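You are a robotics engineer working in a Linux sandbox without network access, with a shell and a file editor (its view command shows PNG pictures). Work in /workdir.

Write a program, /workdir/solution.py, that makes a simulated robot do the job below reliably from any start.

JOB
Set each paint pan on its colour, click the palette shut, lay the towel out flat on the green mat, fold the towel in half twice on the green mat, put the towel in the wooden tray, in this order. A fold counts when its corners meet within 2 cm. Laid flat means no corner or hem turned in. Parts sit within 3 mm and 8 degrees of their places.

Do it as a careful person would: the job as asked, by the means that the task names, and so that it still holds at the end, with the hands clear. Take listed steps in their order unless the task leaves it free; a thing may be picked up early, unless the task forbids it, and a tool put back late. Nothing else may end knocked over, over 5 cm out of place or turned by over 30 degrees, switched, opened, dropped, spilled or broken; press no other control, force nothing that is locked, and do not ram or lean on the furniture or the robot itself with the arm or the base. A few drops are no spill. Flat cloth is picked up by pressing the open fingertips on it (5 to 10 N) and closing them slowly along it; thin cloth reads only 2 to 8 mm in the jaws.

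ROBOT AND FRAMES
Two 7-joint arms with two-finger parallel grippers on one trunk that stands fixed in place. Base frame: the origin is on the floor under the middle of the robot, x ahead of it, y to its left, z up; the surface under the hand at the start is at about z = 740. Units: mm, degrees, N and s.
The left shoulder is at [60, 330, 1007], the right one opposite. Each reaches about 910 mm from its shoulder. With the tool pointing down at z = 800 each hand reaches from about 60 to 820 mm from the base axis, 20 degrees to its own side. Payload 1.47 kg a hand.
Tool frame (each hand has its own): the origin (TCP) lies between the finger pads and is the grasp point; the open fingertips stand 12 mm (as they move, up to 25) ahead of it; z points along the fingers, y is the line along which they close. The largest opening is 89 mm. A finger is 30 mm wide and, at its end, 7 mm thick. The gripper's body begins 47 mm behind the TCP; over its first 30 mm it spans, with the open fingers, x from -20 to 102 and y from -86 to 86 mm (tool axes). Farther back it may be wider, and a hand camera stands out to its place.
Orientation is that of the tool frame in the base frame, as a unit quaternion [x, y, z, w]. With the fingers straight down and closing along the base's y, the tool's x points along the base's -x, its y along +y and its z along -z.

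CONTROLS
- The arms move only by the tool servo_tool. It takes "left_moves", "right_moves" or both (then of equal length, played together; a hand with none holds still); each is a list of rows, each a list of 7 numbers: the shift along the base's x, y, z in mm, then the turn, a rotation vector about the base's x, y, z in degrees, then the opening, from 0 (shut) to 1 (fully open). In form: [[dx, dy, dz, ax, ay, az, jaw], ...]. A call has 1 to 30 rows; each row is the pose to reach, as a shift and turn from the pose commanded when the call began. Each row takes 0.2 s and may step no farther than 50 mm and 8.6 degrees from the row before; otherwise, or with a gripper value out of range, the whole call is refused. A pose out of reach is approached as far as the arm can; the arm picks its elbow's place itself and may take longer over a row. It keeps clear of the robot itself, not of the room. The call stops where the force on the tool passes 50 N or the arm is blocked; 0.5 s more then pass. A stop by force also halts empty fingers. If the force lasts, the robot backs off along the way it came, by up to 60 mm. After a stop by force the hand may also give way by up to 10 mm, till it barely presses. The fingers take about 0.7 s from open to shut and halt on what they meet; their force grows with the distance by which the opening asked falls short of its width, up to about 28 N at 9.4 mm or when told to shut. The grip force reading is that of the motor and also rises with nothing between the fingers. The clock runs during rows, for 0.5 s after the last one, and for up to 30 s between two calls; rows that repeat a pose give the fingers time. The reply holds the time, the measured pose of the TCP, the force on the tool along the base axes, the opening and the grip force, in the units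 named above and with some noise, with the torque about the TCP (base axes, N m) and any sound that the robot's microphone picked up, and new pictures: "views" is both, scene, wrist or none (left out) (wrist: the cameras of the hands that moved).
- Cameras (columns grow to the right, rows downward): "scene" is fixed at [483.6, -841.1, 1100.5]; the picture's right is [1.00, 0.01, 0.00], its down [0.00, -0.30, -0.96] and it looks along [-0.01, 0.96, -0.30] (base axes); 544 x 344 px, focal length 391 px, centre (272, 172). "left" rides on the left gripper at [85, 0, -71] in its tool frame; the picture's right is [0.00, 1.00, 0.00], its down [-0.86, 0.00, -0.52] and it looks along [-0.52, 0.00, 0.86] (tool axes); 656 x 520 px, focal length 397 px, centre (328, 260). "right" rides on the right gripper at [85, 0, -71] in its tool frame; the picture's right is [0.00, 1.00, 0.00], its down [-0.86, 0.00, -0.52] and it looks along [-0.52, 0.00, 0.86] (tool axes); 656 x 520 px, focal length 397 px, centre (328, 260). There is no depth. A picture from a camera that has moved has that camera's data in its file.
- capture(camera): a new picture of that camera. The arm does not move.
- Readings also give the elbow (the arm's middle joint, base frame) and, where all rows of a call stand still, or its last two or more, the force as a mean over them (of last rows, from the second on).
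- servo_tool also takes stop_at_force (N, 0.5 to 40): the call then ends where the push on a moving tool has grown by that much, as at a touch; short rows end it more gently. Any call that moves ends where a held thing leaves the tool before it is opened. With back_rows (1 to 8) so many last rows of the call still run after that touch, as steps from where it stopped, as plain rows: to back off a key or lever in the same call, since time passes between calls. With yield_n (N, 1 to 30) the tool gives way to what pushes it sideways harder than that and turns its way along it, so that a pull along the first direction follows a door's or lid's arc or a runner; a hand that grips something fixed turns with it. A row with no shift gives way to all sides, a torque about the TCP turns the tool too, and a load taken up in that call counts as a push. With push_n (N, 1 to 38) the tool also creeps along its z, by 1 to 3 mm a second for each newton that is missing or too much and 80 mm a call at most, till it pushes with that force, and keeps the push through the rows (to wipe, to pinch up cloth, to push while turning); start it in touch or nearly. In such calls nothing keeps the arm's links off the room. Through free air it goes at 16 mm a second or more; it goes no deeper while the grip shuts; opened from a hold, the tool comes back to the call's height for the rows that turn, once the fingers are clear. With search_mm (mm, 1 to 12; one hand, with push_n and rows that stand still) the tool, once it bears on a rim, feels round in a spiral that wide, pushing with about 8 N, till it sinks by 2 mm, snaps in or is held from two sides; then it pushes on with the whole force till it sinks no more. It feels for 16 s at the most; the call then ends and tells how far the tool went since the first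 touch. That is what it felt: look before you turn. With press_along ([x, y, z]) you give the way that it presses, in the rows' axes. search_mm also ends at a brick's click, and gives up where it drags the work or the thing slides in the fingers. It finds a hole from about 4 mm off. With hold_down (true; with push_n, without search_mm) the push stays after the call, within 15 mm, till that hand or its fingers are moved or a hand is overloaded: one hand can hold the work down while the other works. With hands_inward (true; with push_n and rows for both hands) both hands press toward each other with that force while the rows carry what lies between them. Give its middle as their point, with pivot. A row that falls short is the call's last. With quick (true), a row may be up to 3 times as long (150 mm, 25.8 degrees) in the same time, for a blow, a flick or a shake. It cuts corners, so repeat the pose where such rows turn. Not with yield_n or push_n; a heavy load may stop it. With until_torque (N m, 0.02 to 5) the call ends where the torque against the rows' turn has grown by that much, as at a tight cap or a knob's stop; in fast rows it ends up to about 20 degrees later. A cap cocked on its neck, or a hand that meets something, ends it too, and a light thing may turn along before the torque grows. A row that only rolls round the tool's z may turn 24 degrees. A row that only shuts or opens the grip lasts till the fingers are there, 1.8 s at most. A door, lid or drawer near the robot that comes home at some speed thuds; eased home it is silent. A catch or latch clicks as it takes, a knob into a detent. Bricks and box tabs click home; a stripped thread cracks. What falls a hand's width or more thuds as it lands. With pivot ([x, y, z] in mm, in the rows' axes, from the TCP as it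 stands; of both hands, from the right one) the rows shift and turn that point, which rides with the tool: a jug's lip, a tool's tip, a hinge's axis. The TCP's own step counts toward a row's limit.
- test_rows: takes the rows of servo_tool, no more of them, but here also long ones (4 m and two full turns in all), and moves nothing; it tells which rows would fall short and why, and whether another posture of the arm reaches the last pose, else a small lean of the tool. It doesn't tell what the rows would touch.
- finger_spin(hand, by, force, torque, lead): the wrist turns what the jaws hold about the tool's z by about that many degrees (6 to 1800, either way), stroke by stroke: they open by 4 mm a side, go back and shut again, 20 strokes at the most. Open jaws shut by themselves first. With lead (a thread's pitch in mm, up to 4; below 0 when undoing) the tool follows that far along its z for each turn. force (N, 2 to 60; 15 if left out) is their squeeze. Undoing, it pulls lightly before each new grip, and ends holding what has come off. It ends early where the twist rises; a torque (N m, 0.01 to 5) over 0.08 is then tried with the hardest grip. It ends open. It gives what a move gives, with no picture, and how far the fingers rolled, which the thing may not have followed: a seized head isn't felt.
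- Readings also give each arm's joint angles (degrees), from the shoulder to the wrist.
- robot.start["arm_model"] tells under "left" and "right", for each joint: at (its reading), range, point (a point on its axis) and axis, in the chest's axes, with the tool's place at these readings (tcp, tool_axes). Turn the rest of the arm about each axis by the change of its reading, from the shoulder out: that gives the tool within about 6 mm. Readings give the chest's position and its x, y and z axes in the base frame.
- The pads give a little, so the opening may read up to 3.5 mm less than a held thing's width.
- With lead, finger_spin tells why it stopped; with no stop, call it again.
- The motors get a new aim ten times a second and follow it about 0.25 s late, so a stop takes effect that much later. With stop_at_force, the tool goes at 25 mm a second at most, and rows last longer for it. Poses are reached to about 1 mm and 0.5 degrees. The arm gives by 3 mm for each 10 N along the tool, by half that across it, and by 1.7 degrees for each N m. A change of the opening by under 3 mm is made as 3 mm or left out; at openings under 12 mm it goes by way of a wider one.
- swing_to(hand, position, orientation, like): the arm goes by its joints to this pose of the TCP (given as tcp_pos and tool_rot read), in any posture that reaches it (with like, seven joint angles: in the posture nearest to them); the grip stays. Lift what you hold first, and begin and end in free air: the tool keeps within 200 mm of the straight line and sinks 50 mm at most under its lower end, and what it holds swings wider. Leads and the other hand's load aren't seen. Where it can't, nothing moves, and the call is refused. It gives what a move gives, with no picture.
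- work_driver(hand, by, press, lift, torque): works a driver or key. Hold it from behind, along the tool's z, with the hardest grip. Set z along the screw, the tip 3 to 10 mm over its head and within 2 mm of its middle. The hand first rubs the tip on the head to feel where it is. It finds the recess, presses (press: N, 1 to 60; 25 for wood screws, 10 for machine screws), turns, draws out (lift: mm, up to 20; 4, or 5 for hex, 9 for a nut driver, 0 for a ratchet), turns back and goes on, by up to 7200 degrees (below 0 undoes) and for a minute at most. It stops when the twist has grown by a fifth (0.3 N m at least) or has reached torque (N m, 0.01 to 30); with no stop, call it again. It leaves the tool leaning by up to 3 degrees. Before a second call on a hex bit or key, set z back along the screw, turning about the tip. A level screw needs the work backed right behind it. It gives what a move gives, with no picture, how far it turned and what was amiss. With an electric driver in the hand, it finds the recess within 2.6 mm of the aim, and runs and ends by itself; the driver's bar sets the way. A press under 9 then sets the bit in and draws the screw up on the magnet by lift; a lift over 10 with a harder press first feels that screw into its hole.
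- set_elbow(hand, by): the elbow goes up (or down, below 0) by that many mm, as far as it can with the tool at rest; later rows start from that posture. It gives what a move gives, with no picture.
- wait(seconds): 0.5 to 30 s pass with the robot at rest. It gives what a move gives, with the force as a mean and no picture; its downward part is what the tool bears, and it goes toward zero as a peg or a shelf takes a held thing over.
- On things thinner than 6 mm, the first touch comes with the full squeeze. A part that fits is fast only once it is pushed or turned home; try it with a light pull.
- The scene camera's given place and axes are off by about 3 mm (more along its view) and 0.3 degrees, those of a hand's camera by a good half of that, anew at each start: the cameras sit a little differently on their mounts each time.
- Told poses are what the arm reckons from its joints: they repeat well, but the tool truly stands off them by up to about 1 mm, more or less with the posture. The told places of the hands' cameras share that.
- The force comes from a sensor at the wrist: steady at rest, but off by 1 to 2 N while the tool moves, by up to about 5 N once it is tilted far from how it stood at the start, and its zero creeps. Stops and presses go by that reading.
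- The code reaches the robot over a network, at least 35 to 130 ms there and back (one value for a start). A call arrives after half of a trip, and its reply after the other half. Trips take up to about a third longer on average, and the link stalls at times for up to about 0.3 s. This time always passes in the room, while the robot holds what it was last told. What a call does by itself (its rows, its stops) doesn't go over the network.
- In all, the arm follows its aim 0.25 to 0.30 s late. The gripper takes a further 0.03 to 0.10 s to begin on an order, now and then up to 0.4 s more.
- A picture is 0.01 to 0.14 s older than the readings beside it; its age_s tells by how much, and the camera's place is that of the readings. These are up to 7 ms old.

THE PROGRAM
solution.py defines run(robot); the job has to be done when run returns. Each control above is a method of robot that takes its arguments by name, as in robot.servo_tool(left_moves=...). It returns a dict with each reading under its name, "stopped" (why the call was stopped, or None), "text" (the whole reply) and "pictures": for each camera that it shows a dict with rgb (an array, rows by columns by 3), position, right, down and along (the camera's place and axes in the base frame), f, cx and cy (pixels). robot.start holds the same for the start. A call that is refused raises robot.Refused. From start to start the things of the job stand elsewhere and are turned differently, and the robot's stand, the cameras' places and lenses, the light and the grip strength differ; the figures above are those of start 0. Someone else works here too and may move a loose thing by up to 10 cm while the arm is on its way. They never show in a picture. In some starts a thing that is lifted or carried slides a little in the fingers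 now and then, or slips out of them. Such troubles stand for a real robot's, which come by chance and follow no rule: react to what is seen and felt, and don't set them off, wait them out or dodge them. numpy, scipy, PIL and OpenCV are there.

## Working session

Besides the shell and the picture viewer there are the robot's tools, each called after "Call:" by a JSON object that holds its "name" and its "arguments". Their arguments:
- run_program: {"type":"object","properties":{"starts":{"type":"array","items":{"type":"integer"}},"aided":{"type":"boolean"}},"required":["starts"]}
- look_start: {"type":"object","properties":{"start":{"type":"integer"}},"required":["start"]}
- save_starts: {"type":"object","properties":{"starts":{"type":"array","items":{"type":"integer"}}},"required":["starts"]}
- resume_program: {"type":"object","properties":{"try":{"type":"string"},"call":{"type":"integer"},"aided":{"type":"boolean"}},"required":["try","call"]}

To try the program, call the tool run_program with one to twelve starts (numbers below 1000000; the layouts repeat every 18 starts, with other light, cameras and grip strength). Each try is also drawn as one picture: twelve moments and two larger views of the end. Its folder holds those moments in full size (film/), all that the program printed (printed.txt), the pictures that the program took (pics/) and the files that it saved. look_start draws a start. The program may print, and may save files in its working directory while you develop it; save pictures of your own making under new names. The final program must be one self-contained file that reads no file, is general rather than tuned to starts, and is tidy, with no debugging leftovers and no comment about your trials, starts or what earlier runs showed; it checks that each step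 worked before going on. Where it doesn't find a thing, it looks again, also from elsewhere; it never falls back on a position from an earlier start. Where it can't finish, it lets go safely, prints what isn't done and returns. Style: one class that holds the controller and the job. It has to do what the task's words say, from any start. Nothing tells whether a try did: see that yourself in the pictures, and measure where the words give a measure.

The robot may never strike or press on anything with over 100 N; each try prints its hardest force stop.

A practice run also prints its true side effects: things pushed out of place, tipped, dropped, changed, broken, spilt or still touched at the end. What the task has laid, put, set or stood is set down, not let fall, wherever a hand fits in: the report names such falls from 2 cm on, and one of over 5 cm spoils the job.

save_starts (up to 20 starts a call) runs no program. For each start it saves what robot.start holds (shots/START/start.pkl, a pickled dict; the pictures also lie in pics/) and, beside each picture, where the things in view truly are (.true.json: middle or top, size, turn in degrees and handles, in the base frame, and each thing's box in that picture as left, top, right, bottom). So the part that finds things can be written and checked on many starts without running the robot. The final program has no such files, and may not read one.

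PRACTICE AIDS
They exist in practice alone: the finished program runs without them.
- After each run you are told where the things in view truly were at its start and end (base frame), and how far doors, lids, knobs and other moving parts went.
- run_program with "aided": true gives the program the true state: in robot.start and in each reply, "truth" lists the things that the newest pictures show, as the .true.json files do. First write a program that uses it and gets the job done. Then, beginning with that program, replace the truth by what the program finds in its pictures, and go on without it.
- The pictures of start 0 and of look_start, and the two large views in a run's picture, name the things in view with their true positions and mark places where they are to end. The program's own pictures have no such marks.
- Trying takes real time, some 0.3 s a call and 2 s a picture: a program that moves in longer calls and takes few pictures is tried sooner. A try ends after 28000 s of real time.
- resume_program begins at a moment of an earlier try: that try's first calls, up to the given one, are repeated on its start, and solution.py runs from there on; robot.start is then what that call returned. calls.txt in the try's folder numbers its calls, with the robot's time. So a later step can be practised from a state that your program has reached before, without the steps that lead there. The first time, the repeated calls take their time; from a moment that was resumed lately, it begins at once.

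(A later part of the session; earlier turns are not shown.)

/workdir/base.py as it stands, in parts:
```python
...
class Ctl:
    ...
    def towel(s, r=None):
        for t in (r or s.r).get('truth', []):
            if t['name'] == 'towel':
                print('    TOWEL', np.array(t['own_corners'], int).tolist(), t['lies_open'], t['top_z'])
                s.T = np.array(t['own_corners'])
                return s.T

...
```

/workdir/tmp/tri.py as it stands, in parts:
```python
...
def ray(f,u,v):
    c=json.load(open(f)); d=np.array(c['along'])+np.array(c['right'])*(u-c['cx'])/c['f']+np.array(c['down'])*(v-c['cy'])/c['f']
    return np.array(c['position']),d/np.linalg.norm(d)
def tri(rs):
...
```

View /workdir/tmp/a.png

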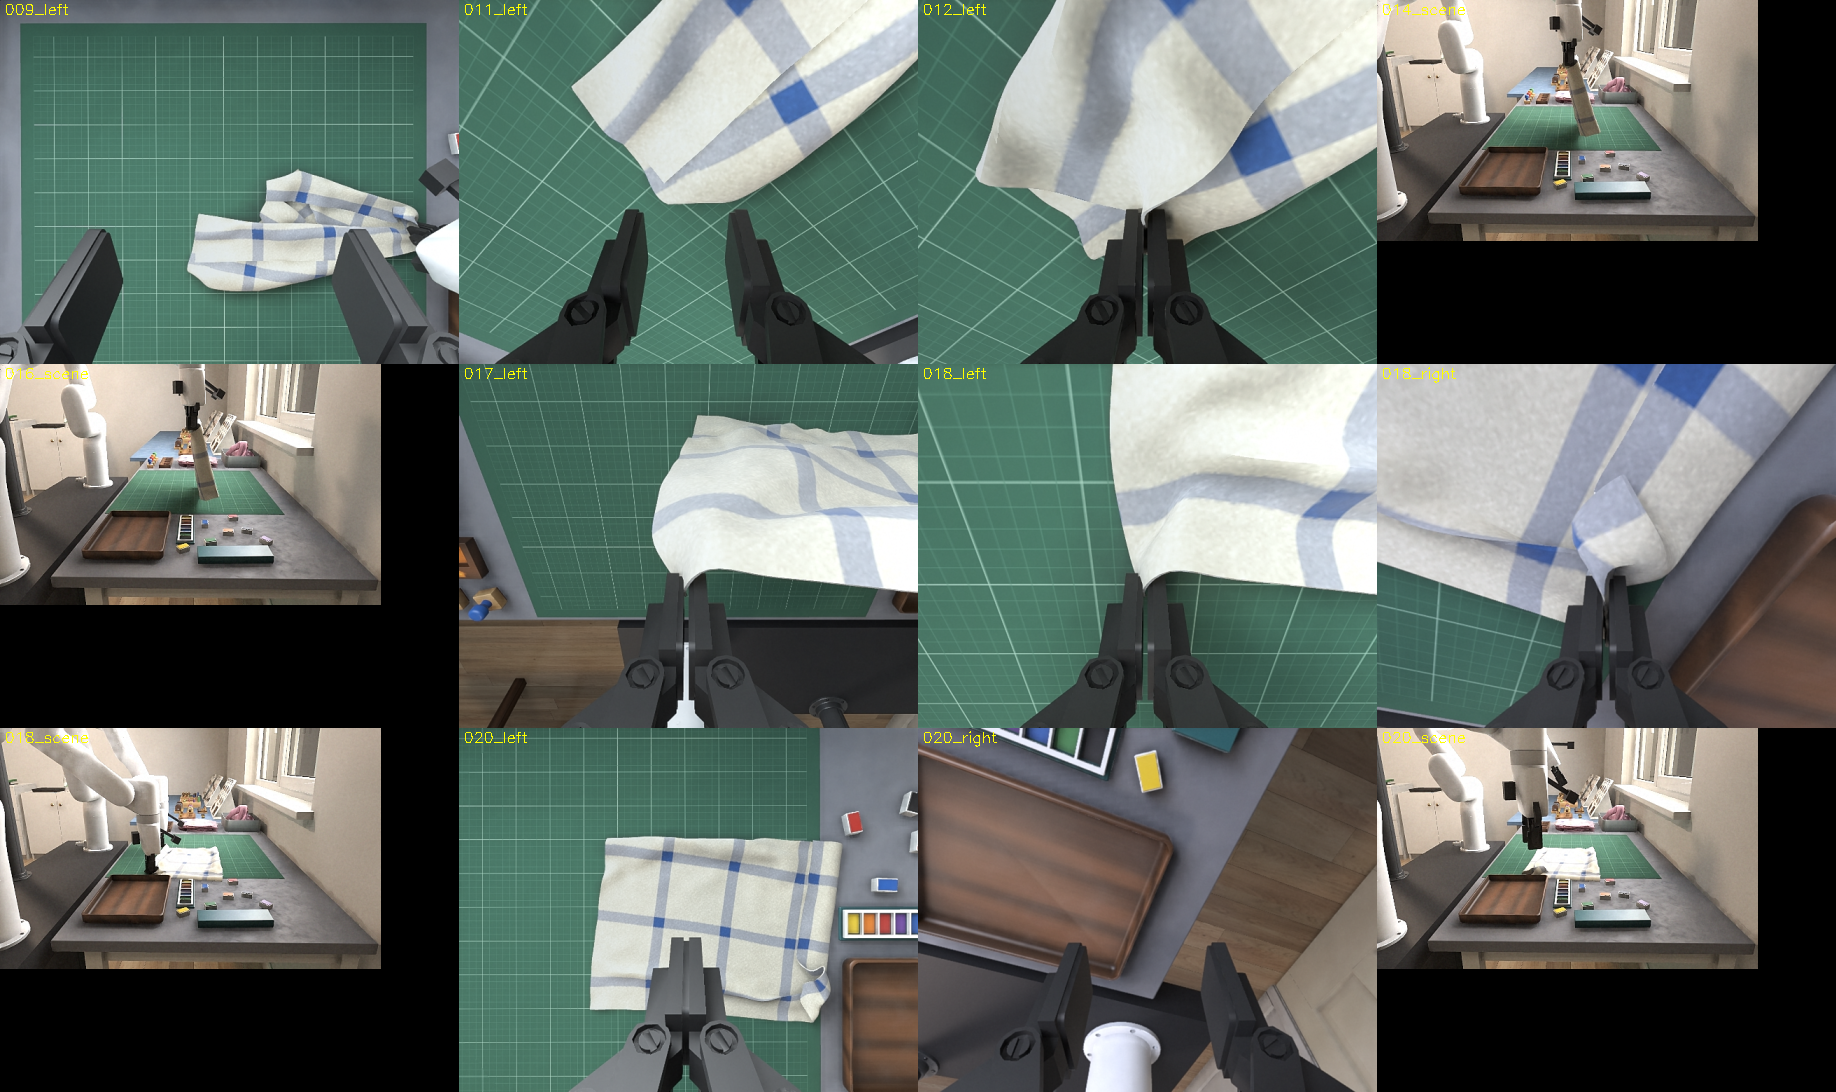

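```bash
cd /workdir/runs/006_start0/pics; python3 - <<'E'
import cv2,json,numpy as np
im=cv2.imread('020_left.png');c=json.load(open('020_left.json'))
def pr(p):
    d=np.array(p)-c['position'];z=d@c['along'];return (c['cx']+c['f']*(d@c['right'])/z,c['cy']+c['f']*(d@c['down'])/z)
a=cv2.resize(im[120:450,160:580],None,fx=2.4,fy=2.4,interpolation=cv2.INTER_CUBIC)
for k,p in enumerate([[588, 18, 746], [561, 313, 743], [339, 346, 743], [368, 30, 746]]):
    u,v=pr(p);q=(int((u-160)*2.4),int((v-120)*2.4));cv2.circle(a,q,5,(0,0,255),2);cv2.putText(a,str(k),q,0,1,(0,0,255),2)
b=cv2.imread('017_left.png')[40:436,156:656];b=cv2.resize(b,None,fx=2,fy=2,interpolation=cv2.INTER_CUBIC)
cv2.imwrite('/workdir/tmp/a.png',np.hstack([a,b[:a.shape[0]]]))
E
```

```text
(no output)
```

View /workdir/tmp/a.png

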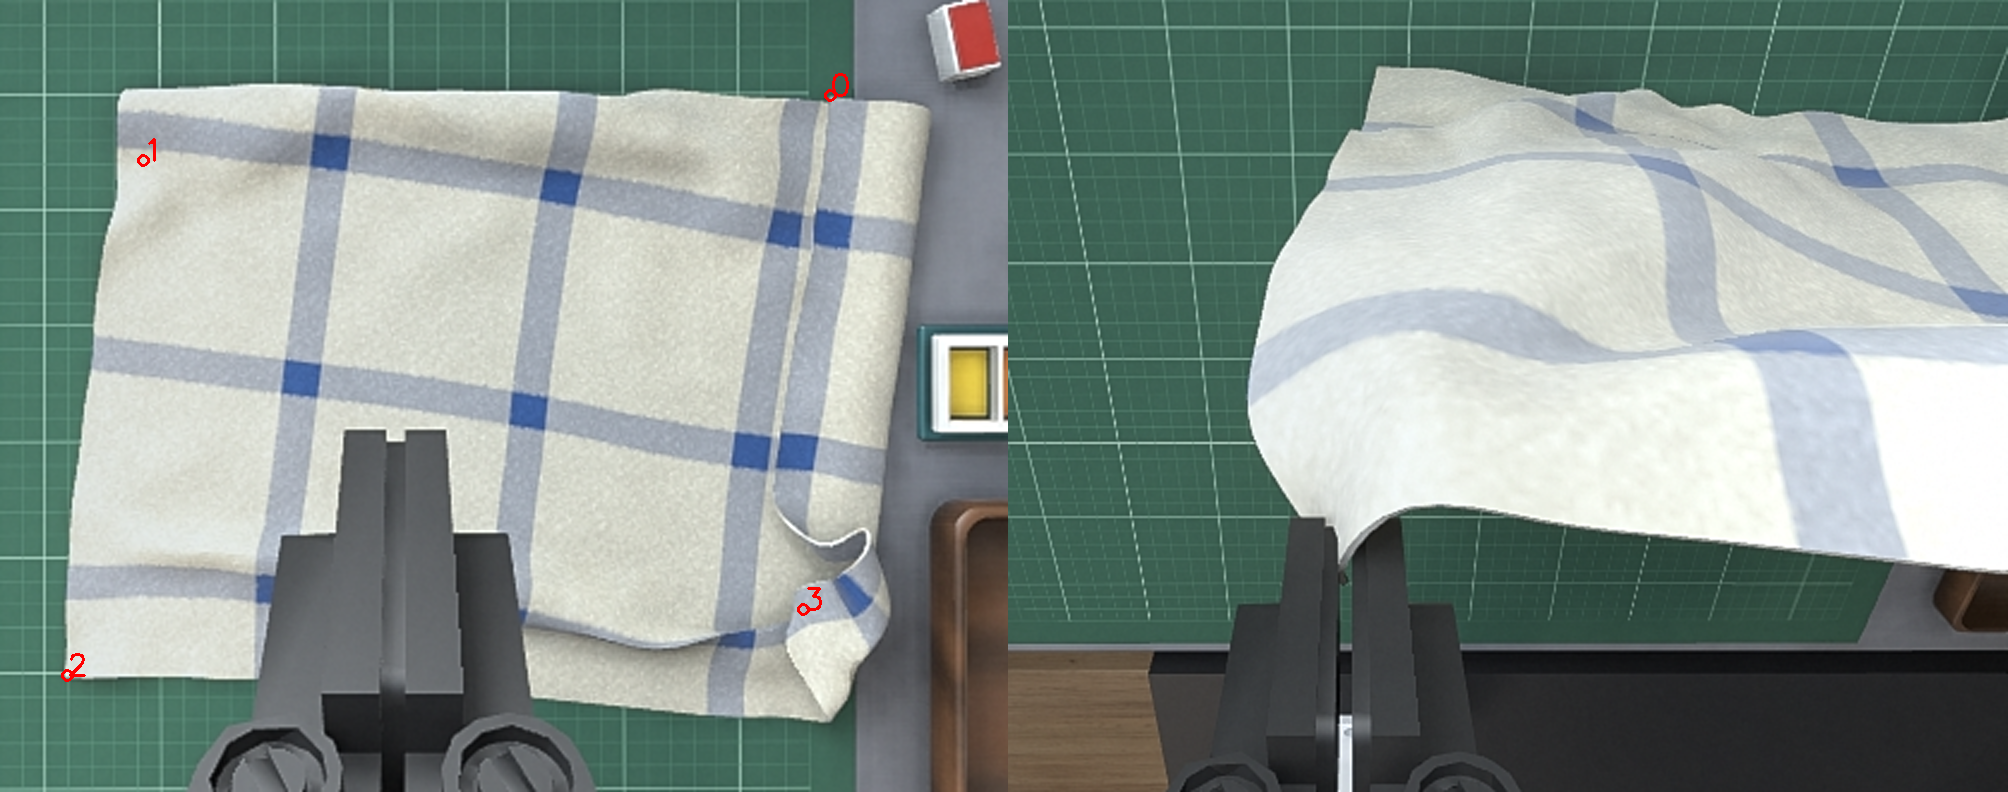

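```bash
cd /workdir; cat > p0_head.py <<'E'
"""Fill and shut a paint palette, then spread, fold and put away a towel."""
import cv2
import numpy as np
from scipy import ndimage, optimize
from scipy.spatial.transform import Rotation as Rot

HANDS = ('left', 'right')
OTHER = {'left': 'right', 'right': 'left'}
SIDE = {'left': 1.0, 'right': -1.0}
SHOULDER = {'left': np.array([60.0, 330.0, 1007.0]), 'right': np.array([60.0, -330.0, 1007.0])}
FULL = 88.8                                      # largest opening of the jaws
EYE = np.array([85.0, 0.0, -71.0])               # hand camera in the tool frame
GAZE = np.array([-0.515, 0.0, 0.857])            # and the way it looks
TOWEL = (400.0, 300.0)


class Unfinished(Exception):
    """A step of the job could not be done."""


def vec(*values):
    return np.array(values, float)


def unit(v):
    v = np.asarray(v, float)
    return v / max(np.linalg.norm(v), 1e-9)


def dist(a, b):
    return float(np.linalg.norm(np.asarray(a, float) - b))


def heading(v):
    return float(np.degrees(np.arctan2(v[1], v[0])))


def way(deg):
    return vec(np.cos(np.radians(deg)), np.sin(np.radians(deg)))


def wrap(deg, period=360.0):
    return (deg + period / 2) % period - period / 2


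def disc(radius):
    return cv2.getStructuringElement(cv2.MORPH_ELLIPSE, (2 * radius + 1, 2 * radius + 1))


def opened(mask, radius):
    return cv2.morphologyEx(mask.astype(np.uint8), cv2.MORPH_OPEN, disc(radius)) > 0


def closed(mask, radius):
    return cv2.morphologyEx(mask.astype(np.uint8), cv2.MORPH_CLOSE, disc(radius)) > 0


def grown(mask, radius):
    return cv2.dilate(mask.astype(np.uint8), disc(radius)) > 0


def largest(mask):
    labels, count = ndimage.label(mask)
    if count == 0:
        return mask
    return labels == 1 + np.argmax(np.bincount(labels.ravel())[1:])


def axes(pose):
    """Tool axes of a pose [x, y, z, yaw of the camera's side, lean along x, lean along y, opening]."""
    lean = Rot.from_rotvec([pose[5], -pose[4], 0], degrees=True)
    return (lean * Rot.from_euler('z', pose[3], degrees=True)).as_matrix() @ np.diag([1.0, -1.0, -1.0])


def ahead(opening):
    """How far the fingertips stand ahead of the TCP; they swing on a link as they close."""
    return np.sqrt(55.0 ** 2 - (opening / 2 - 8.9) ** 2) - 30.0


def project(pic, points):
    d = np.asarray(points, float) - pic['position']
    depth = np.maximum(d @ pic['along'], 1.0)
    return np.stack([pic['cx'] + pic['f'] * (d @ pic['right']) / depth,
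                     pic['cy'] + pic['f'] * (d @ pic['down']) / depth], -1)


def on_plane(pic, pixels, z):
    px = np.asarray(pixels, float)
    ray = (pic['along'] + (px[..., :1] - pic['cx']) / pic['f'] * pic['right']
           + (px[..., 1:] - pic['cy']) / pic['f'] * pic['down'])
    return (pic['position'] + ray * (z - pic['position'][2]) / ray[..., 2:])[..., :2]


def plan_view(pic, low, high, z, cell=1.0):
    """The picture as it falls on the level plane z: colours, where it is valid, and each cell's place."""
    x, y = np.meshgrid(np.arange(low[0], high[0], cell), np.arange(low[1], high[1], cell), indexing='ij')
    px = project(pic, np.dstack([x, y, np.full_like(x, z)])).astype(np.float32) - 0.5
    rgb = cv2.remap(pic['rgb'].astype(np.float32), px, None, cv2.INTER_LINEAR)
    seen = cv2.remap(pic['clear'].astype(np.uint8), px, None, cv2.INTER_NEAREST) > 0
    return rgb, seen, np.dstack([x, y])


def chroma(rgb):
    """Log ratios of green to red and of green to blue, which shade leaves alone."""
    log = np.log(np.asarray(rgb, np.float32) + 6.0)
    return np.stack([log[..., 1] - log[..., 0], log[..., 1] - log[..., 2]], -1)


E
cat > p1_ctl.py <<'E'
class Job:
    def __init__(self, robot):
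        self.robot = robot
        self.state = robot.start
        self.cmd = {hand: self.measured(hand) for hand in HANDS}
        for pose in self.cmd.values():
            pose[6] *= pose[6] > 12
        self.table = 740.0
        self.mat = None

    # ------------------------------------------------------------------ moving

    def measured(self, hand):
        frame = Rot.from_quat(self.state[hand + '_tool_rot']).as_matrix()
        place = np.array(self.state[hand + '_tcp_pos'], float)
        lean = unit(frame[:2, 2]) * np.degrees(np.arccos(np.clip(-frame[2, 2], -1, 1)))
        side = Rot.from_rotvec([lean[1], -lean[0], 0], degrees=True).inv().apply(frame[:, 0])
        guess = heading(place - SHOULDER[hand]) + SIDE[hand] * self.state[hand + '_joint angles'][6]
        return vec(*place, guess + wrap(heading(side) - guess), *lean, self.opening(hand))

    def opening(self, hand):
        return float(self.state[hand + '_opening'])

    def force(self, hand):
        return np.array(self.state.get(hand + '_mean force', self.state[hand + '_wrist_force']), float)

    def tips(self, hand):
        pose = self.cmd[hand]
        return pose[:3] + axes(pose)[:, 2] * ahead(pose[6])

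    @staticmethod
    def reaches(hand, pose):
        along = axes(pose)[:, 2]
        wrist = pose[:3] - 247 * along - SHOULDER[hand]
        return np.linalg.norm(wrist - 76 * unit(wrist - along * (wrist @ along))) < 634

    @staticmethod
    def easy_yaw(hand, xy, yaw):
        """Of the two turns that close along the same line, the one farther from the wrist's stops."""
        out = heading(np.asarray(xy[:2]) - SHOULDER[hand][:2])
        return out + wrap(yaw - out, 180)

    def pose(self, hand, xy, z, yaw=None, jaw=None, lean=(0, 0), give=None):
        """The pose with the fingertips at xy, z. Where reach is short, the tool leans along give."""
        yaw = self.cmd[hand][3] if yaw is None else yaw
        jaw = self.cmd[hand][6] if jaw is None else jaw
        out = unit(np.asarray(xy[:2]) - SHOULDER[hand][:2])
        give = out if give is None else unit(give) * np.sign(out @ give)
        pose = vec(0, 0, 0, yaw, *lean, jaw)
        for _ in range(80):
            pose[:3] = vec(xy[0], xy[1], z) - axes(pose)[:, 2] * ahead(jaw)
            if self.reaches(hand, pose):
                break
            pose[4:6] += give
        return pose

    def viewpoint(self, hand, eye, target, yaw=0.0, jaw=FULL, above=10.0):
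        """The pose whose camera, near eye, has target some degrees above the picture's middle."""
        gaze = Rot.from_euler('y', above, degrees=True).apply(GAZE)
        eye, pose = np.array(eye, float), vec(0, 0, 0, yaw, 0, 0, jaw)
        for _ in range(60):
            for _ in range(8):
                pose[4:6] += np.degrees(unit(target - eye) - axes(pose) @ gaze)[:2]
            pose[:3] = eye - axes(pose) @ EYE
            if self.reaches(hand, pose):
                break
            eye += 8 * unit(SHOULDER[hand] - eye)
        return pose

    def call(self, name, **args):
        self.state = getattr(self.robot, name)(**args)
        return self.state

    def move(self, ways, step=48.0, views=None, **options):
        """Take each hand through its list of poses; tells whether all of them got to the end."""
        ways = {hand: np.atleast_2d(np.array(poses, float)) for hand, poses in ways.items()}
        count = max(len(poses) for poses in ways.values())
        last = {hand: self.cmd[hand] for hand in ways}
        path = {hand: [] for hand in ways}
        for k, length in enumerate(np.broadcast_to(step, count)):
            goal = {hand: poses[min(k, len(poses) - 1)] for hand, poses in ways.items()}
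            rows = max(max(dist(goal[h][:3], last[h][:3]) / length, dist(goal[h][3:6], last[h][3:6]) / 8.0)
                       for h in ways)
            rows = max(1, int(np.ceil(rows - 1e-6)))
            for hand in ways:
                path[hand] += list(np.linspace(last[hand], goal[hand], rows + 1)[1:])
            last = goal
        while True:
            size = min(30, *(len(poses) for poses in path.values()))
            while any(dist(p[3:6], self.cmd[h][3:6]) > 170 for h in path for p in path[h][:size]):
                size -= 1
            part = {hand: poses[:size] for hand, poses in path.items()}
            path = {hand: poses[size:] for hand, poses in path.items()}
            final = not any(len(poses) for poses in path.values())
            if not self.play(part, **options, **({'views': views} if views and final else {})):
                return False
            if final:
                return True

    def play(self, part, **options):
        rows = {}
        for hand, poses in part.items():
            back = axes(self.cmd[hand]).T
            rows[hand + '_moves'] = [
                [float(v) for v in (*(p[:3] - self.cmd[hand][:3]),
                                    *Rot.from_matrix(axes(p) @ back).as_rotvec(degrees=True),
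                                    np.clip(p[6] / FULL, 0, 1))] for p in poses]
        reply = self.call('servo_tool', **rows, **options)
        whole = not reply['stopped'] and 'out of reach' not in reply['text']
        for hand, poses in part.items():
            self.cmd[hand] = poses[-1].copy()
            if not whole or 'push_n' in options:
                self.cmd[hand][:6] = self.measured(hand)[:6]
        return whole

    def shifted(self, hand, dx=0.0, dy=0.0, dz=0.0, jaw=None):
        pose = self.cmd[hand] + vec(dx, dy, dz, 0, 0, 0, 0)
        pose[6] = pose[6] if jaw is None else jaw
        return pose

    def pause(self, hands, rows=2, views=None):
        self.move({hand: [self.cmd[hand]] * rows for hand in hands}, views=views)

    # ------------------------------------------------------------------ seeing

    def picture(self, hand):
        """The hand camera's picture from where the hand is now, with its own fingers masked."""
        pictures = self.state.get('pictures') or {}
        pic = dict(pictures[hand] if hand in pictures else self.robot.capture(camera=hand)['pictures'][hand])
        for key in ('position', 'right', 'down', 'along'):
            pic[key] = np.array(pic[key], float)
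        pic['clear'] = self.finger_mask(pic, self.opening(hand))
        return pic

    @staticmethod
    def finger_mask(pic, opening):
        lens = dict(pic, position=EYE, right=vec(0, 1, 0), down=np.cross(GAZE, [0, 1, 0]), along=GAZE)
        clear = np.ones(pic['rgb'].shape[:2], np.uint8)
        half, end = opening / 2, ahead(opening)
        for sign in (-1, 1):
            for solid in ([(18, half - 2, end + 2), (18, half + 11, end + 2), (18, half - 2, -25), (18, half + 14, -25)],
                          [(18, half, end - 19), (18, half + 15, end - 19), (22, half, end - 45),
                           (22, half + 24, end - 38), (22, half + 24, end - 50)],
                          [(22, half, end - 42), (22, half + 22, end - 42), (22, 12, -62), (22, 52, -62)]):
                points = [(s * x, sign * y, z) for x, y, z in solid for s in (-1, 1)]
                cv2.fillConvexPoly(clear, cv2.convexHull(project(lens, points).astype(np.int32)), 0)
        clear[[0, -1]] = 0
        clear[:, [0, -1]] = 0
        return clear > 0

E
cat > tmp/t1.py <<'E'
import sys; sys.path.insert(0,'/workdir')
exec(open('/workdir/p0_head.py').read()+open('/workdir/p1_ctl.py').read())
import json
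def load(f,opening=88.8):
    pic=json.load(open(f+'.json'))
    for k in ('position','right','down','along'): pic[k]=np.array(pic[k])
    pic['rgb']=cv2.imread(f+'.png')[:,:,::-1].copy()
    pic['clear']=Job.finger_mask(pic,opening)
    return pic
ims=[]
for f,o in (('runs/006_start0/pics/020_left',0),('runs/006_start0/pics/011_left',36),('runs/006_start0/pics/009_left',88.8)):
    p=load(f,o); im=p['rgb'][:,:,::-1].copy()
    cs,_=cv2.findContours((~p['clear']).astype(np.uint8),cv2.RETR_LIST,cv2.CHAIN_APPROX_NONE)
    cv2.drawContours(im,cs,-1,(0,0,255),1); ims.append(im)
cv2.imwrite('tmp/a.png',np.hstack(ims))
import pickle
for i in range(18):
    s=pickle.load(open(f'shots/{i}/start.pkl','rb'))
    out=[]
    for cam in ('left','right'):
        rgb=s['pictures'][cam]['rgb']; c=chroma(cv2.blur(rgb,(3,3)))
        g=(c[...,0]>0.25)&(c[...,1]>0.03)
        out.append((np.percentile(c[g],[5,50,95],axis=0).T.round(2).tolist(), np.median(rgb[g],axis=0).tolist()) if g.sum()>3000 else None)
    print(i,out)
E
python3 tmp/t1.py
```

```text
0 [([[0.34, 0.44, 0.46], [0.11, 0.14, 0.15]], [84.0, 134.0, 116.0]), ([[0.35, 0.42, 0.43], [0.06, 0.08, 0.1]], [79.0, 124.0, 113.0])]
1 [([[0.3, 0.39, 0.41], [0.12, 0.14, 0.16]], [74.0, 113.0, 97.0]), ([[0.34, 0.41, 0.42], [0.12, 0.14, 0.16]], [78.0, 121.0, 104.0])]
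2 [([[0.32, 0.41, 0.42], [0.1, 0.12, 0.13]], [89.0, 138.0, 121.0]), ([[0.34, 0.41, 0.43], [0.1, 0.12, 0.13]], [68.0, 106.0, 93.0])]
3 [([[0.33, 0.41, 0.43], [0.07, 0.09, 0.11]], [98.0, 153.0, 139.0]), ([[0.33, 0.41, 0.42], [0.09, 0.11, 0.12]], [95.0, 146.0, 130.0])]
4 [([[0.29, 0.37, 0.38], [0.12, 0.14, 0.15]], [100.0, 147.0, 127.0]), None]
5 [([[0.36, 0.45, 0.47], [0.08, 0.1, 0.12]], [92.0, 148.0, 132.0]), ([[0.38, 0.43, 0.46], [0.05, 0.07, 0.25]], [67.0, 106.0, 98.0])]
6 [([[0.38, 0.47, 0.49], [0.08, 0.1, 0.12]], [82.0, 135.0, 121.0]), ([[0.34, 0.42, 0.44], [0.1, 0.13, 0.14]], [83.0, 130.0, 114.0])]
7 [([[0.31, 0.38, 0.41], [0.1, 0.12, 0.14]], [95.0, 143.0, 125.0]), ([[0.32, 0.4, 0.42], [0.1, 0.12, 0.14]], [99.0, 152.0, 133.0])]
8 [([[0.3, 0.39, 0.41], [0.12, 0.15, 0.16]], [90.0, 136.0, 116.0]), ([[0.29, 0.35, 0.37], [0.15, 0.17, 0.19]], [84.0, 122.0, 101.0])]
9 [([[0.35, 0.44, 0.46], [0.07, 0.1, 0.11]], [75.0, 120.0, 109.0]), ([[0.35, 0.41, 0.43], [0.08, 0.1, 0.31]], [58.0, 89.0, 79.0])]
10 [([[0.34, 0.42, 0.44], [0.11, 0.13, 0.15]], [100.0, 157.0, 138.0]), ([[0.34, 0.41, 0.43], [0.11, 0.14, 0.17]], [90.0, 138.0, 119.0])]
11 [([[0.3, 0.38, 0.4], [0.14, 0.16, 0.18]], [96.0, 143.0, 120.0]), ([[0.32, 0.38, 0.41], [0.13, 0.16, 0.18]], [66.0, 100.0, 83.0])]
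12 [([[0.38, 0.48, 0.51], [0.07, 0.09, 0.11]], [76.0, 128.0, 117.0]), ([[0.37, 0.45, 0.47], [0.09, 0.12, 0.13]], [91.0, 146.0, 128.0])]
13 [([[0.33, 0.43, 0.45], [0.11, 0.14, 0.15]], [79.0, 125.0, 107.0]), None]
14 [([[0.35, 0.43, 0.45], [0.1, 0.12, 0.14]], [96.0, 153.0, 134.0]), ([[0.34, 0.4, 0.42], [0.13, 0.15, 0.17]], [79.0, 121.0, 103.0])]
15 [([[0.31, 0.39, 0.41], [0.1, 0.12, 0.14]], [106.0, 160.0, 141.0]), None]
16 [([[0.38, 0.47, 0.49], [0.05, 0.07, 0.09]], [82.0, 136.0, 126.0]), ([[0.35, 0.43, 0.46], [0.13, 0.15, 0.35]], [63.0, 101.0, 83.0])]
17 [([[0.3, 0.39, 0.42], [0.11, 0.14, 0.16]], [92.0, 139.0, 120.0]), ([[0.35, 0.43, 0.44], [0.11, 0.13, 0.14]], [82.0, 130.0, 113.0])]
```

View /workdir/tmp/a.png

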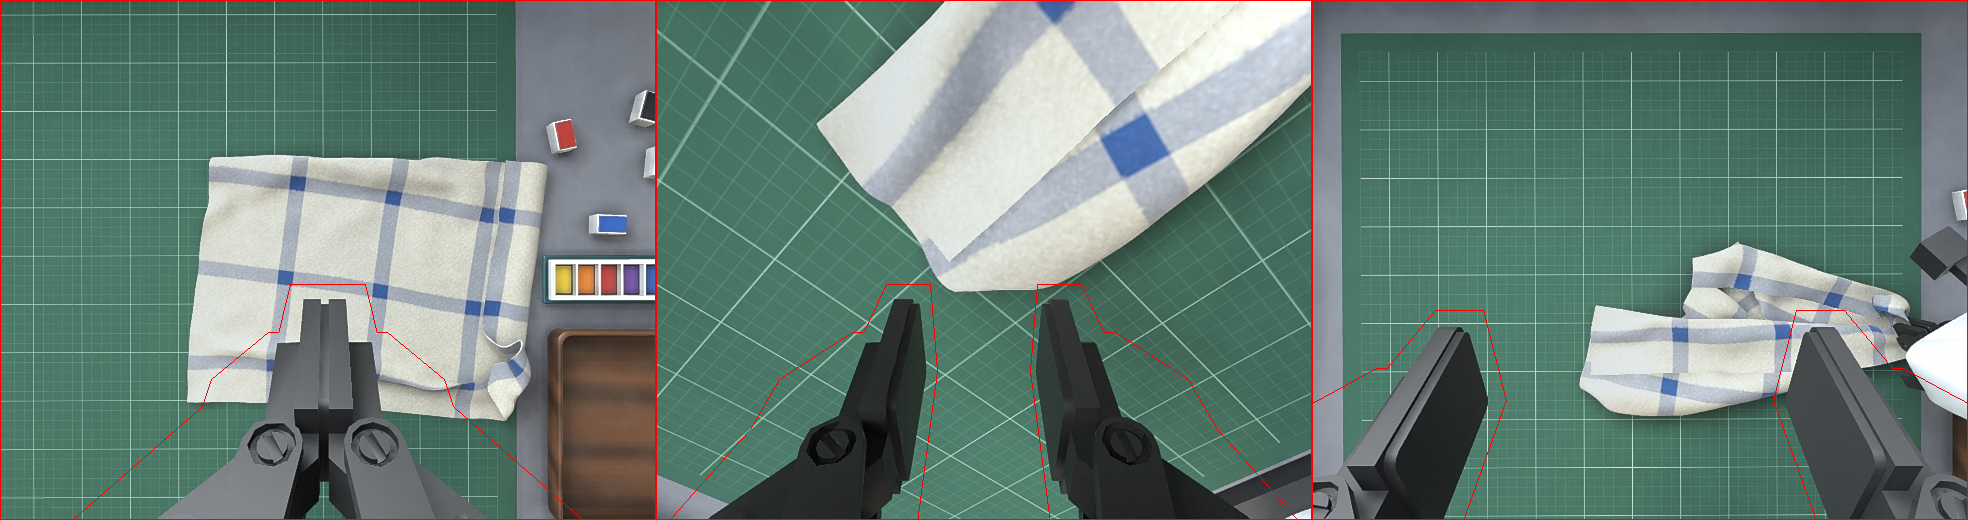

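```bash
cd /workdir; python3 - <<'E'
s=open('p1_ctl.py').read()
a=s.index("            for solid in (");b=s.index("                points = [(s * x")
s=s[:a]+"""            for solid in ([(16, half - 1, end + 1), (16, half + 8, end + 1), (16, half - 1, end - 50), (16, half + 8, end - 50)],
                          [(16, half, end - 19), (16, half + 12, end - 19), (16, half, end - 50), (16, half + 13, end - 50)],
                          [(15, half + 2, end - 42), (15, half + 18, end - 44), (15, 14, -66), (15, 42, -66)]):
"""+s[b:]
open('p1_ctl.py','w').write(s)
E
python3 tmp/t1.py >/dev/null
cat > p3_towel.py <<'E'
    # ------------------------------------------------------------------ the mat and the towel on it

    @staticmethod
    def green(rgb):
        """Where a plan view shows the mat, grid lines included."""
        tint = chroma(cv2.blur(rgb, (3, 3)))
        sure = (tint[..., 0] > 0.25) & (tint[..., 0] < 0.65) & (tint[..., 1] > 0.0) & (tint[..., 1] < 0.3)
        u, v = np.median(tint[sure], axis=0) if sure.sum() > 300 else (0.42, 0.12)
        mat = (tint[..., 0] > 0.55 * u) & (tint[..., 1] > v - 0.17)
        return ~opened(~mat, 2)

    def find_mat(self):
        for eye in ((450, 280, 1270), (450, 180, 1270), (450, 400, 1270)):
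            self.move({'left': self.viewpoint('left', eye, vec(eye[0] + 30, eye[1], self.table), above=0)},
                      views='wrist')
            rgb, seen, xy = plan_view(self.picture('left'), (100, -400), (950, 900), self.table + 2, 2.0)
            mat = largest(opened(self.green(rgb) & seen, 8))
            if mat.sum() < 100:
                continue
            box = cv2.minAreaRect(xy[mat].astype(np.float32))
            if min(box[1]) > 560 and max(box[1]) < 650:
                self.mat = cv2.boxPoints(box).astype(float)
                self.mat_low, self.mat_high = self.mat.min(0), self.mat.max(0)
                self.cloth_z = self.table + 2.0
                return
        raise Unfinished('the green mat was not found')

    def on_mat(self, xy, margin):
        inside = np.ones(xy.shape[:-1], bool)
        middle = self.mat.mean(0)
        for a, b in zip(self.mat, np.roll(self.mat, 1, 0)):
            inside &= (xy - a) @ unit(middle - (a + b) / 2) > margin
        return inside

    def cloth_view(self, hand, low=None, high=None, lift=2.0):
        """Cloth seen on the mat from a hand: its mask, the mask of bare mat, and each cell's place."""
        low, high = (self.mat_low, self.mat_high) if low is None else (low, high)
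        rgb, seen, xy = plan_view(self.picture(hand), low, high, self.cloth_z + lift)
        seen &= self.on_mat(xy, 5)
        green = self.green(rgb)
        cloth = largest(closed(opened(seen & ~green, 3), 2))
        cloth = ndimage.binary_fill_holes(cloth)
        self.show(rgb, cloth, seen)
        return cloth, seen & ~cloth, xy

    @staticmethod
    def corner_at(cloth, xy, point):
        """The way into the cloth at a point of its outline, and the angle that the outline makes there."""
        near = cloth & (np.linalg.norm(xy - point, axis=-1) < 45)
        return unit(xy[near].mean(0) - point), 360.0 * near.sum() / (np.pi * 45 ** 2)

    # ------------------------------------------------------------------ handling cloth

    def over_cloth(self, hand, point, inward, height, span=36.0):
        yaw = self.easy_yaw(hand, point, heading(inward) + 90)
        return self.pose(hand, point, self.cloth_z + height, yaw, span, give=way(yaw))

    def pinch(self, grips, span=36.0, bite=30.0, z=None):
        """Press the open fingertips on the cloth and close them; the inner finger, bite inside the edge, stays put."""
        z = self.cloth_z if z is None else z
        ways = {}
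        for hand, (edge, inward) in grips.items():
            yaw = self.easy_yaw(hand, edge, heading(inward) + 90)
            ways[hand] = []
            for share, height in ((1, 14), (1, 4), (1, -0.3), (1, -0.3), (0.75, -0.3), (0.5, -0.3), (0, -0.3), (0, -0.2), (0, -0.1)):
                jaw = span * share
                pose = self.pose(hand, edge + inward * (bite - jaw / 2), z + height, yaw, jaw, give=way(yaw))
                pose[2] += 15 * np.sin(np.radians(np.linalg.norm(pose[4:6])))
                ways[hand].append(pose)
        self.move(ways, step=30)

    def holds(self, hand):
        return self.cmd[hand][6] == 0 and self.opening(hand) > 0.7

    def take_corners(self, corners):
        """Look at each corner from close by, follow it if it lies elsewhere, and pinch it."""
        corners = dict(corners)
        self.move({hand: self.over_cloth(hand, point + 10 * inward, inward, 70)
                   for hand, (point, inward) in corners.items()}, views='wrist')
        for hand, (point, inward) in corners.items():
            cloth, bare, xy = self.cloth_view(hand, point - 90, point + 90)
            near = cloth & (np.linalg.norm(xy - point, axis=-1) < 40)
            if near.sum() < 200:
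                return False
            tip = xy[near][np.argmin(xy[near] @ inward)]
            print('corner', hand, point.round(), tip.round(), self.corner_at(cloth, xy, tip))
            corners[hand] = (tip, inward)
        self.pinch(corners)
        return all(self.holds(hand) for hand in corners)

    def trail(self, hand):
        """Hang the towel from one hand and draw its lowest tip out on the mat; returns the tip and the way in."""
        free, side = OTHER[hand], SIDE[hand]
        x = self.mat_low[0] + 240
        middle = max(self.mat_low[1] + 130, 60.0)
        start = vec(x, middle - side * 90)
        eye = vec(x - 30, middle - side * 400, self.cloth_z + 400)
        watch = self.viewpoint(free, eye, vec(x, middle, self.cloth_z), above=0)
        top = 530.0
        self.move({hand: self.pose(hand, start, self.cloth_z + top), free: watch})
        self.pause(HANDS, 2, 'wrist')
        cloth, bare, xy = self.cloth_view(free)
        eye = self.picture(free)['position']
        length = 300.0
        if cloth.sum() > 300:
            seen_at = xy[cloth][np.argmax(-side * xy[cloth][:, 1])]
            share = (start[1] - eye[1]) / (seen_at[1] - eye[1])
            length = float(np.clip(top - (eye[2] - self.cloth_z) * (1 - share), 200, 495))
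        print('length', length)
        for _ in range(3):
            path = [(0, length + 30), (140, length - 40), (290, length - 135), (340, length - 135)]
            self.move({hand: [self.pose(hand, start + (0, side * s), self.cloth_z + max(h, 40)) for s, h in path]}, step=40)
            cloth, bare, xy = self.cloth_view(free)
            below = self.tips(hand)[:2]
            if cloth.sum() > 300:
                tip = xy[cloth][np.argmax(-side * xy[cloth][:, 1])]
                print('tip', tip, below, self.corner_at(cloth, xy, tip))
                if side * (below[1] - tip[1]) > 150:
                    return tip, self.corner_at(cloth, xy, tip)[0]
            self.move({hand: self.pose(hand, start, self.cloth_z + length + 30)})
            length -= 80
        return None

    def stretch(self, y_right, x, height, span):
        """Raise both hands and part them until the cloth between them is taut; returns their distance."""
        def poses(width):
            return {hand: self.pose(hand, (x, y_right + width * (hand == 'left')), self.cloth_z + height,
                                    self.easy_yaw(hand, (x, y_right + width * (hand == 'left')), self.cmd[hand][3]))
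                    for hand in HANDS}
        for _ in range(16):
            self.move({hand: [pose] * 3 for hand, pose in poses(span).items()})
            pull = (self.force('right') - self.force('left'))[1] / 2
            print('stretch', span, pull)
            if pull > 0.7 or span > 500 or not all(self.holds(hand) for hand in HANDS):
                break
            span += 10 if pull > 0.35 else 18
        return span

    def lay(self, y_right, span, drop, x_end):
        """Lay the sheet that hangs between the hands down, its lower edge trailing."""
        path = [(-drop - 75, drop + 30), (-drop + 45, drop - 45), (-70, 55), (-25, 18), (0, 8)]
        self.move({hand: [self.pose(hand, (x_end + dx, y_right + span * (hand == 'left')), self.cloth_z + h)
                          for dx, h in path] for hand in HANDS}, step=36)

    def let_go(self, hands, jaw=44.0):
        self.move({hand: [self.shifted(hand, jaw=jaw), self.shifted(hand, dz=70, jaw=jaw)] for hand in hands}, step=36)

    def survey(self, middle, hand='left'):
        self.move({hand: self.viewpoint(hand, vec(middle[0] - 60, middle[1], self.cloth_z + 470),
                                        vec(*middle, self.cloth_z))}, views='wrist')
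        return self.cloth_view(hand)

E
cat > dev.py <<'E'

import time, pickle
def show(self, rgb, mask, seen=None):
    im = np.clip(rgb[:, :, ::-1], 0, 255).astype(np.uint8).copy()
    if seen is not None: im[~seen] //= 2
    cs, _ = cv2.findContours(mask.astype(np.uint8), cv2.RETR_LIST, cv2.CHAIN_APPROX_NONE)
    cv2.drawContours(im, cs, -1, (0, 0, 255), 1)
    self.shown = getattr(self, 'shown', 0) + 1
    cv2.imwrite(f'v{self.shown:02d}_{self.ncall}.png', im[::-1, ::-1])
def truth(r):
    for t in r.get('truth', []):
        if t['name'] == 'towel':
            print('    TOWEL', np.array(t['own_corners'], int).tolist(), t['lies_open'], t['top_z'])
            return np.array(t['own_corners'])
def call(self, name, **kw):
    t = time.time(); c0 = self.state['clock']
    self.state = r = getattr(self.robot, name)(**kw)
    self.ncall += 1
    notes = [l for l in r['text'].split('\n') if not l.startswith(('left_', 'right_', 'chest', 'clock', 'left joints', 'right joints'))]
    print(f"[{self.ncall} {name[:5]} t={r['clock']} +{r['clock']-c0:.1f} real {time.time()-t:.0f}]", *[f"{h[0]} {' '.join(f'{v:g}' for v in self.measured(h).round(1))} F{np.round(self.force(h),1).tolist()} g{r[h+'_finger_force']}" for h in HANDS if h + '_moves' in kw or kw.get('hand') == h], *notes)
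    if r.get('pictures'): self.T = truth(r)
    return r
Job.show = show; Job.call = call; Job.ncall = 0
def known_mat(j, cx, cy):
    j.mat = np.array([[-1, -1], [-1, 1], [1, 1], [1, -1]]) * 300.0 + (cx, cy)
    j.mat_low, j.mat_high = j.mat.min(0), j.mat.max(0); j.cloth_z = 742.0
E
cat > body.py <<'E'
def run(robot):
    j = Job(robot)
    T = truth(robot.start)
    j.move({'right': j.pose('right', (450, -300), 950, 30, 36)})
    j.find_mat(); print(j.mat)
    p = T[np.argmin(T[:, 0])][:2]; b = unit([0.5, -0.86])
    j.move({'left': j.pose('left', (400, 520), 1050), 'right': j.over_cloth('right', p + 14 * b, b, 80)})
    j.pinch({'right': (p, b)}, z=740)
    j.move({'right': [j.pose('right', p, 900), j.pose('right', p + (-70, 70), 1100)]})
    tip = j.trail('right')
    print(j.take_corners({'left': tip}))
    y = j.tips('right')[1]
    j.move({'left': j.pose('left', (430, tip[0][1] + 60), 1080)})
    j.move({'right': j.shifted('right', jaw=FULL)})
    tip = j.trail('left')
    print(j.take_corners({'right': tip}))
    yr = max(j.mat_low[1] + 35, -20)
    span = j.stretch(yr, 290, 275, dist(j.tips('left'), j.tips('right')))
    j.pause(HANDS, 1, 'both')
    j.lay(yr, span, 245, 600)
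    j.let_go(['left'])
    j.survey((470, yr + 300))
E
cat > mk.sh <<'E'
#!/bin/bash
cd /workdir; cat p0_head.py p1_ctl.py $(ls p2_*.py 2>/dev/null) p3_towel.py $(ls p4_*.py 2>/dev/null) dev.py body.py > solution.py; python3 -m py_compile solution.py; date
E
chmod +x mk.sh; ./mk.sh
```

```text
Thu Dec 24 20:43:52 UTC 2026
```

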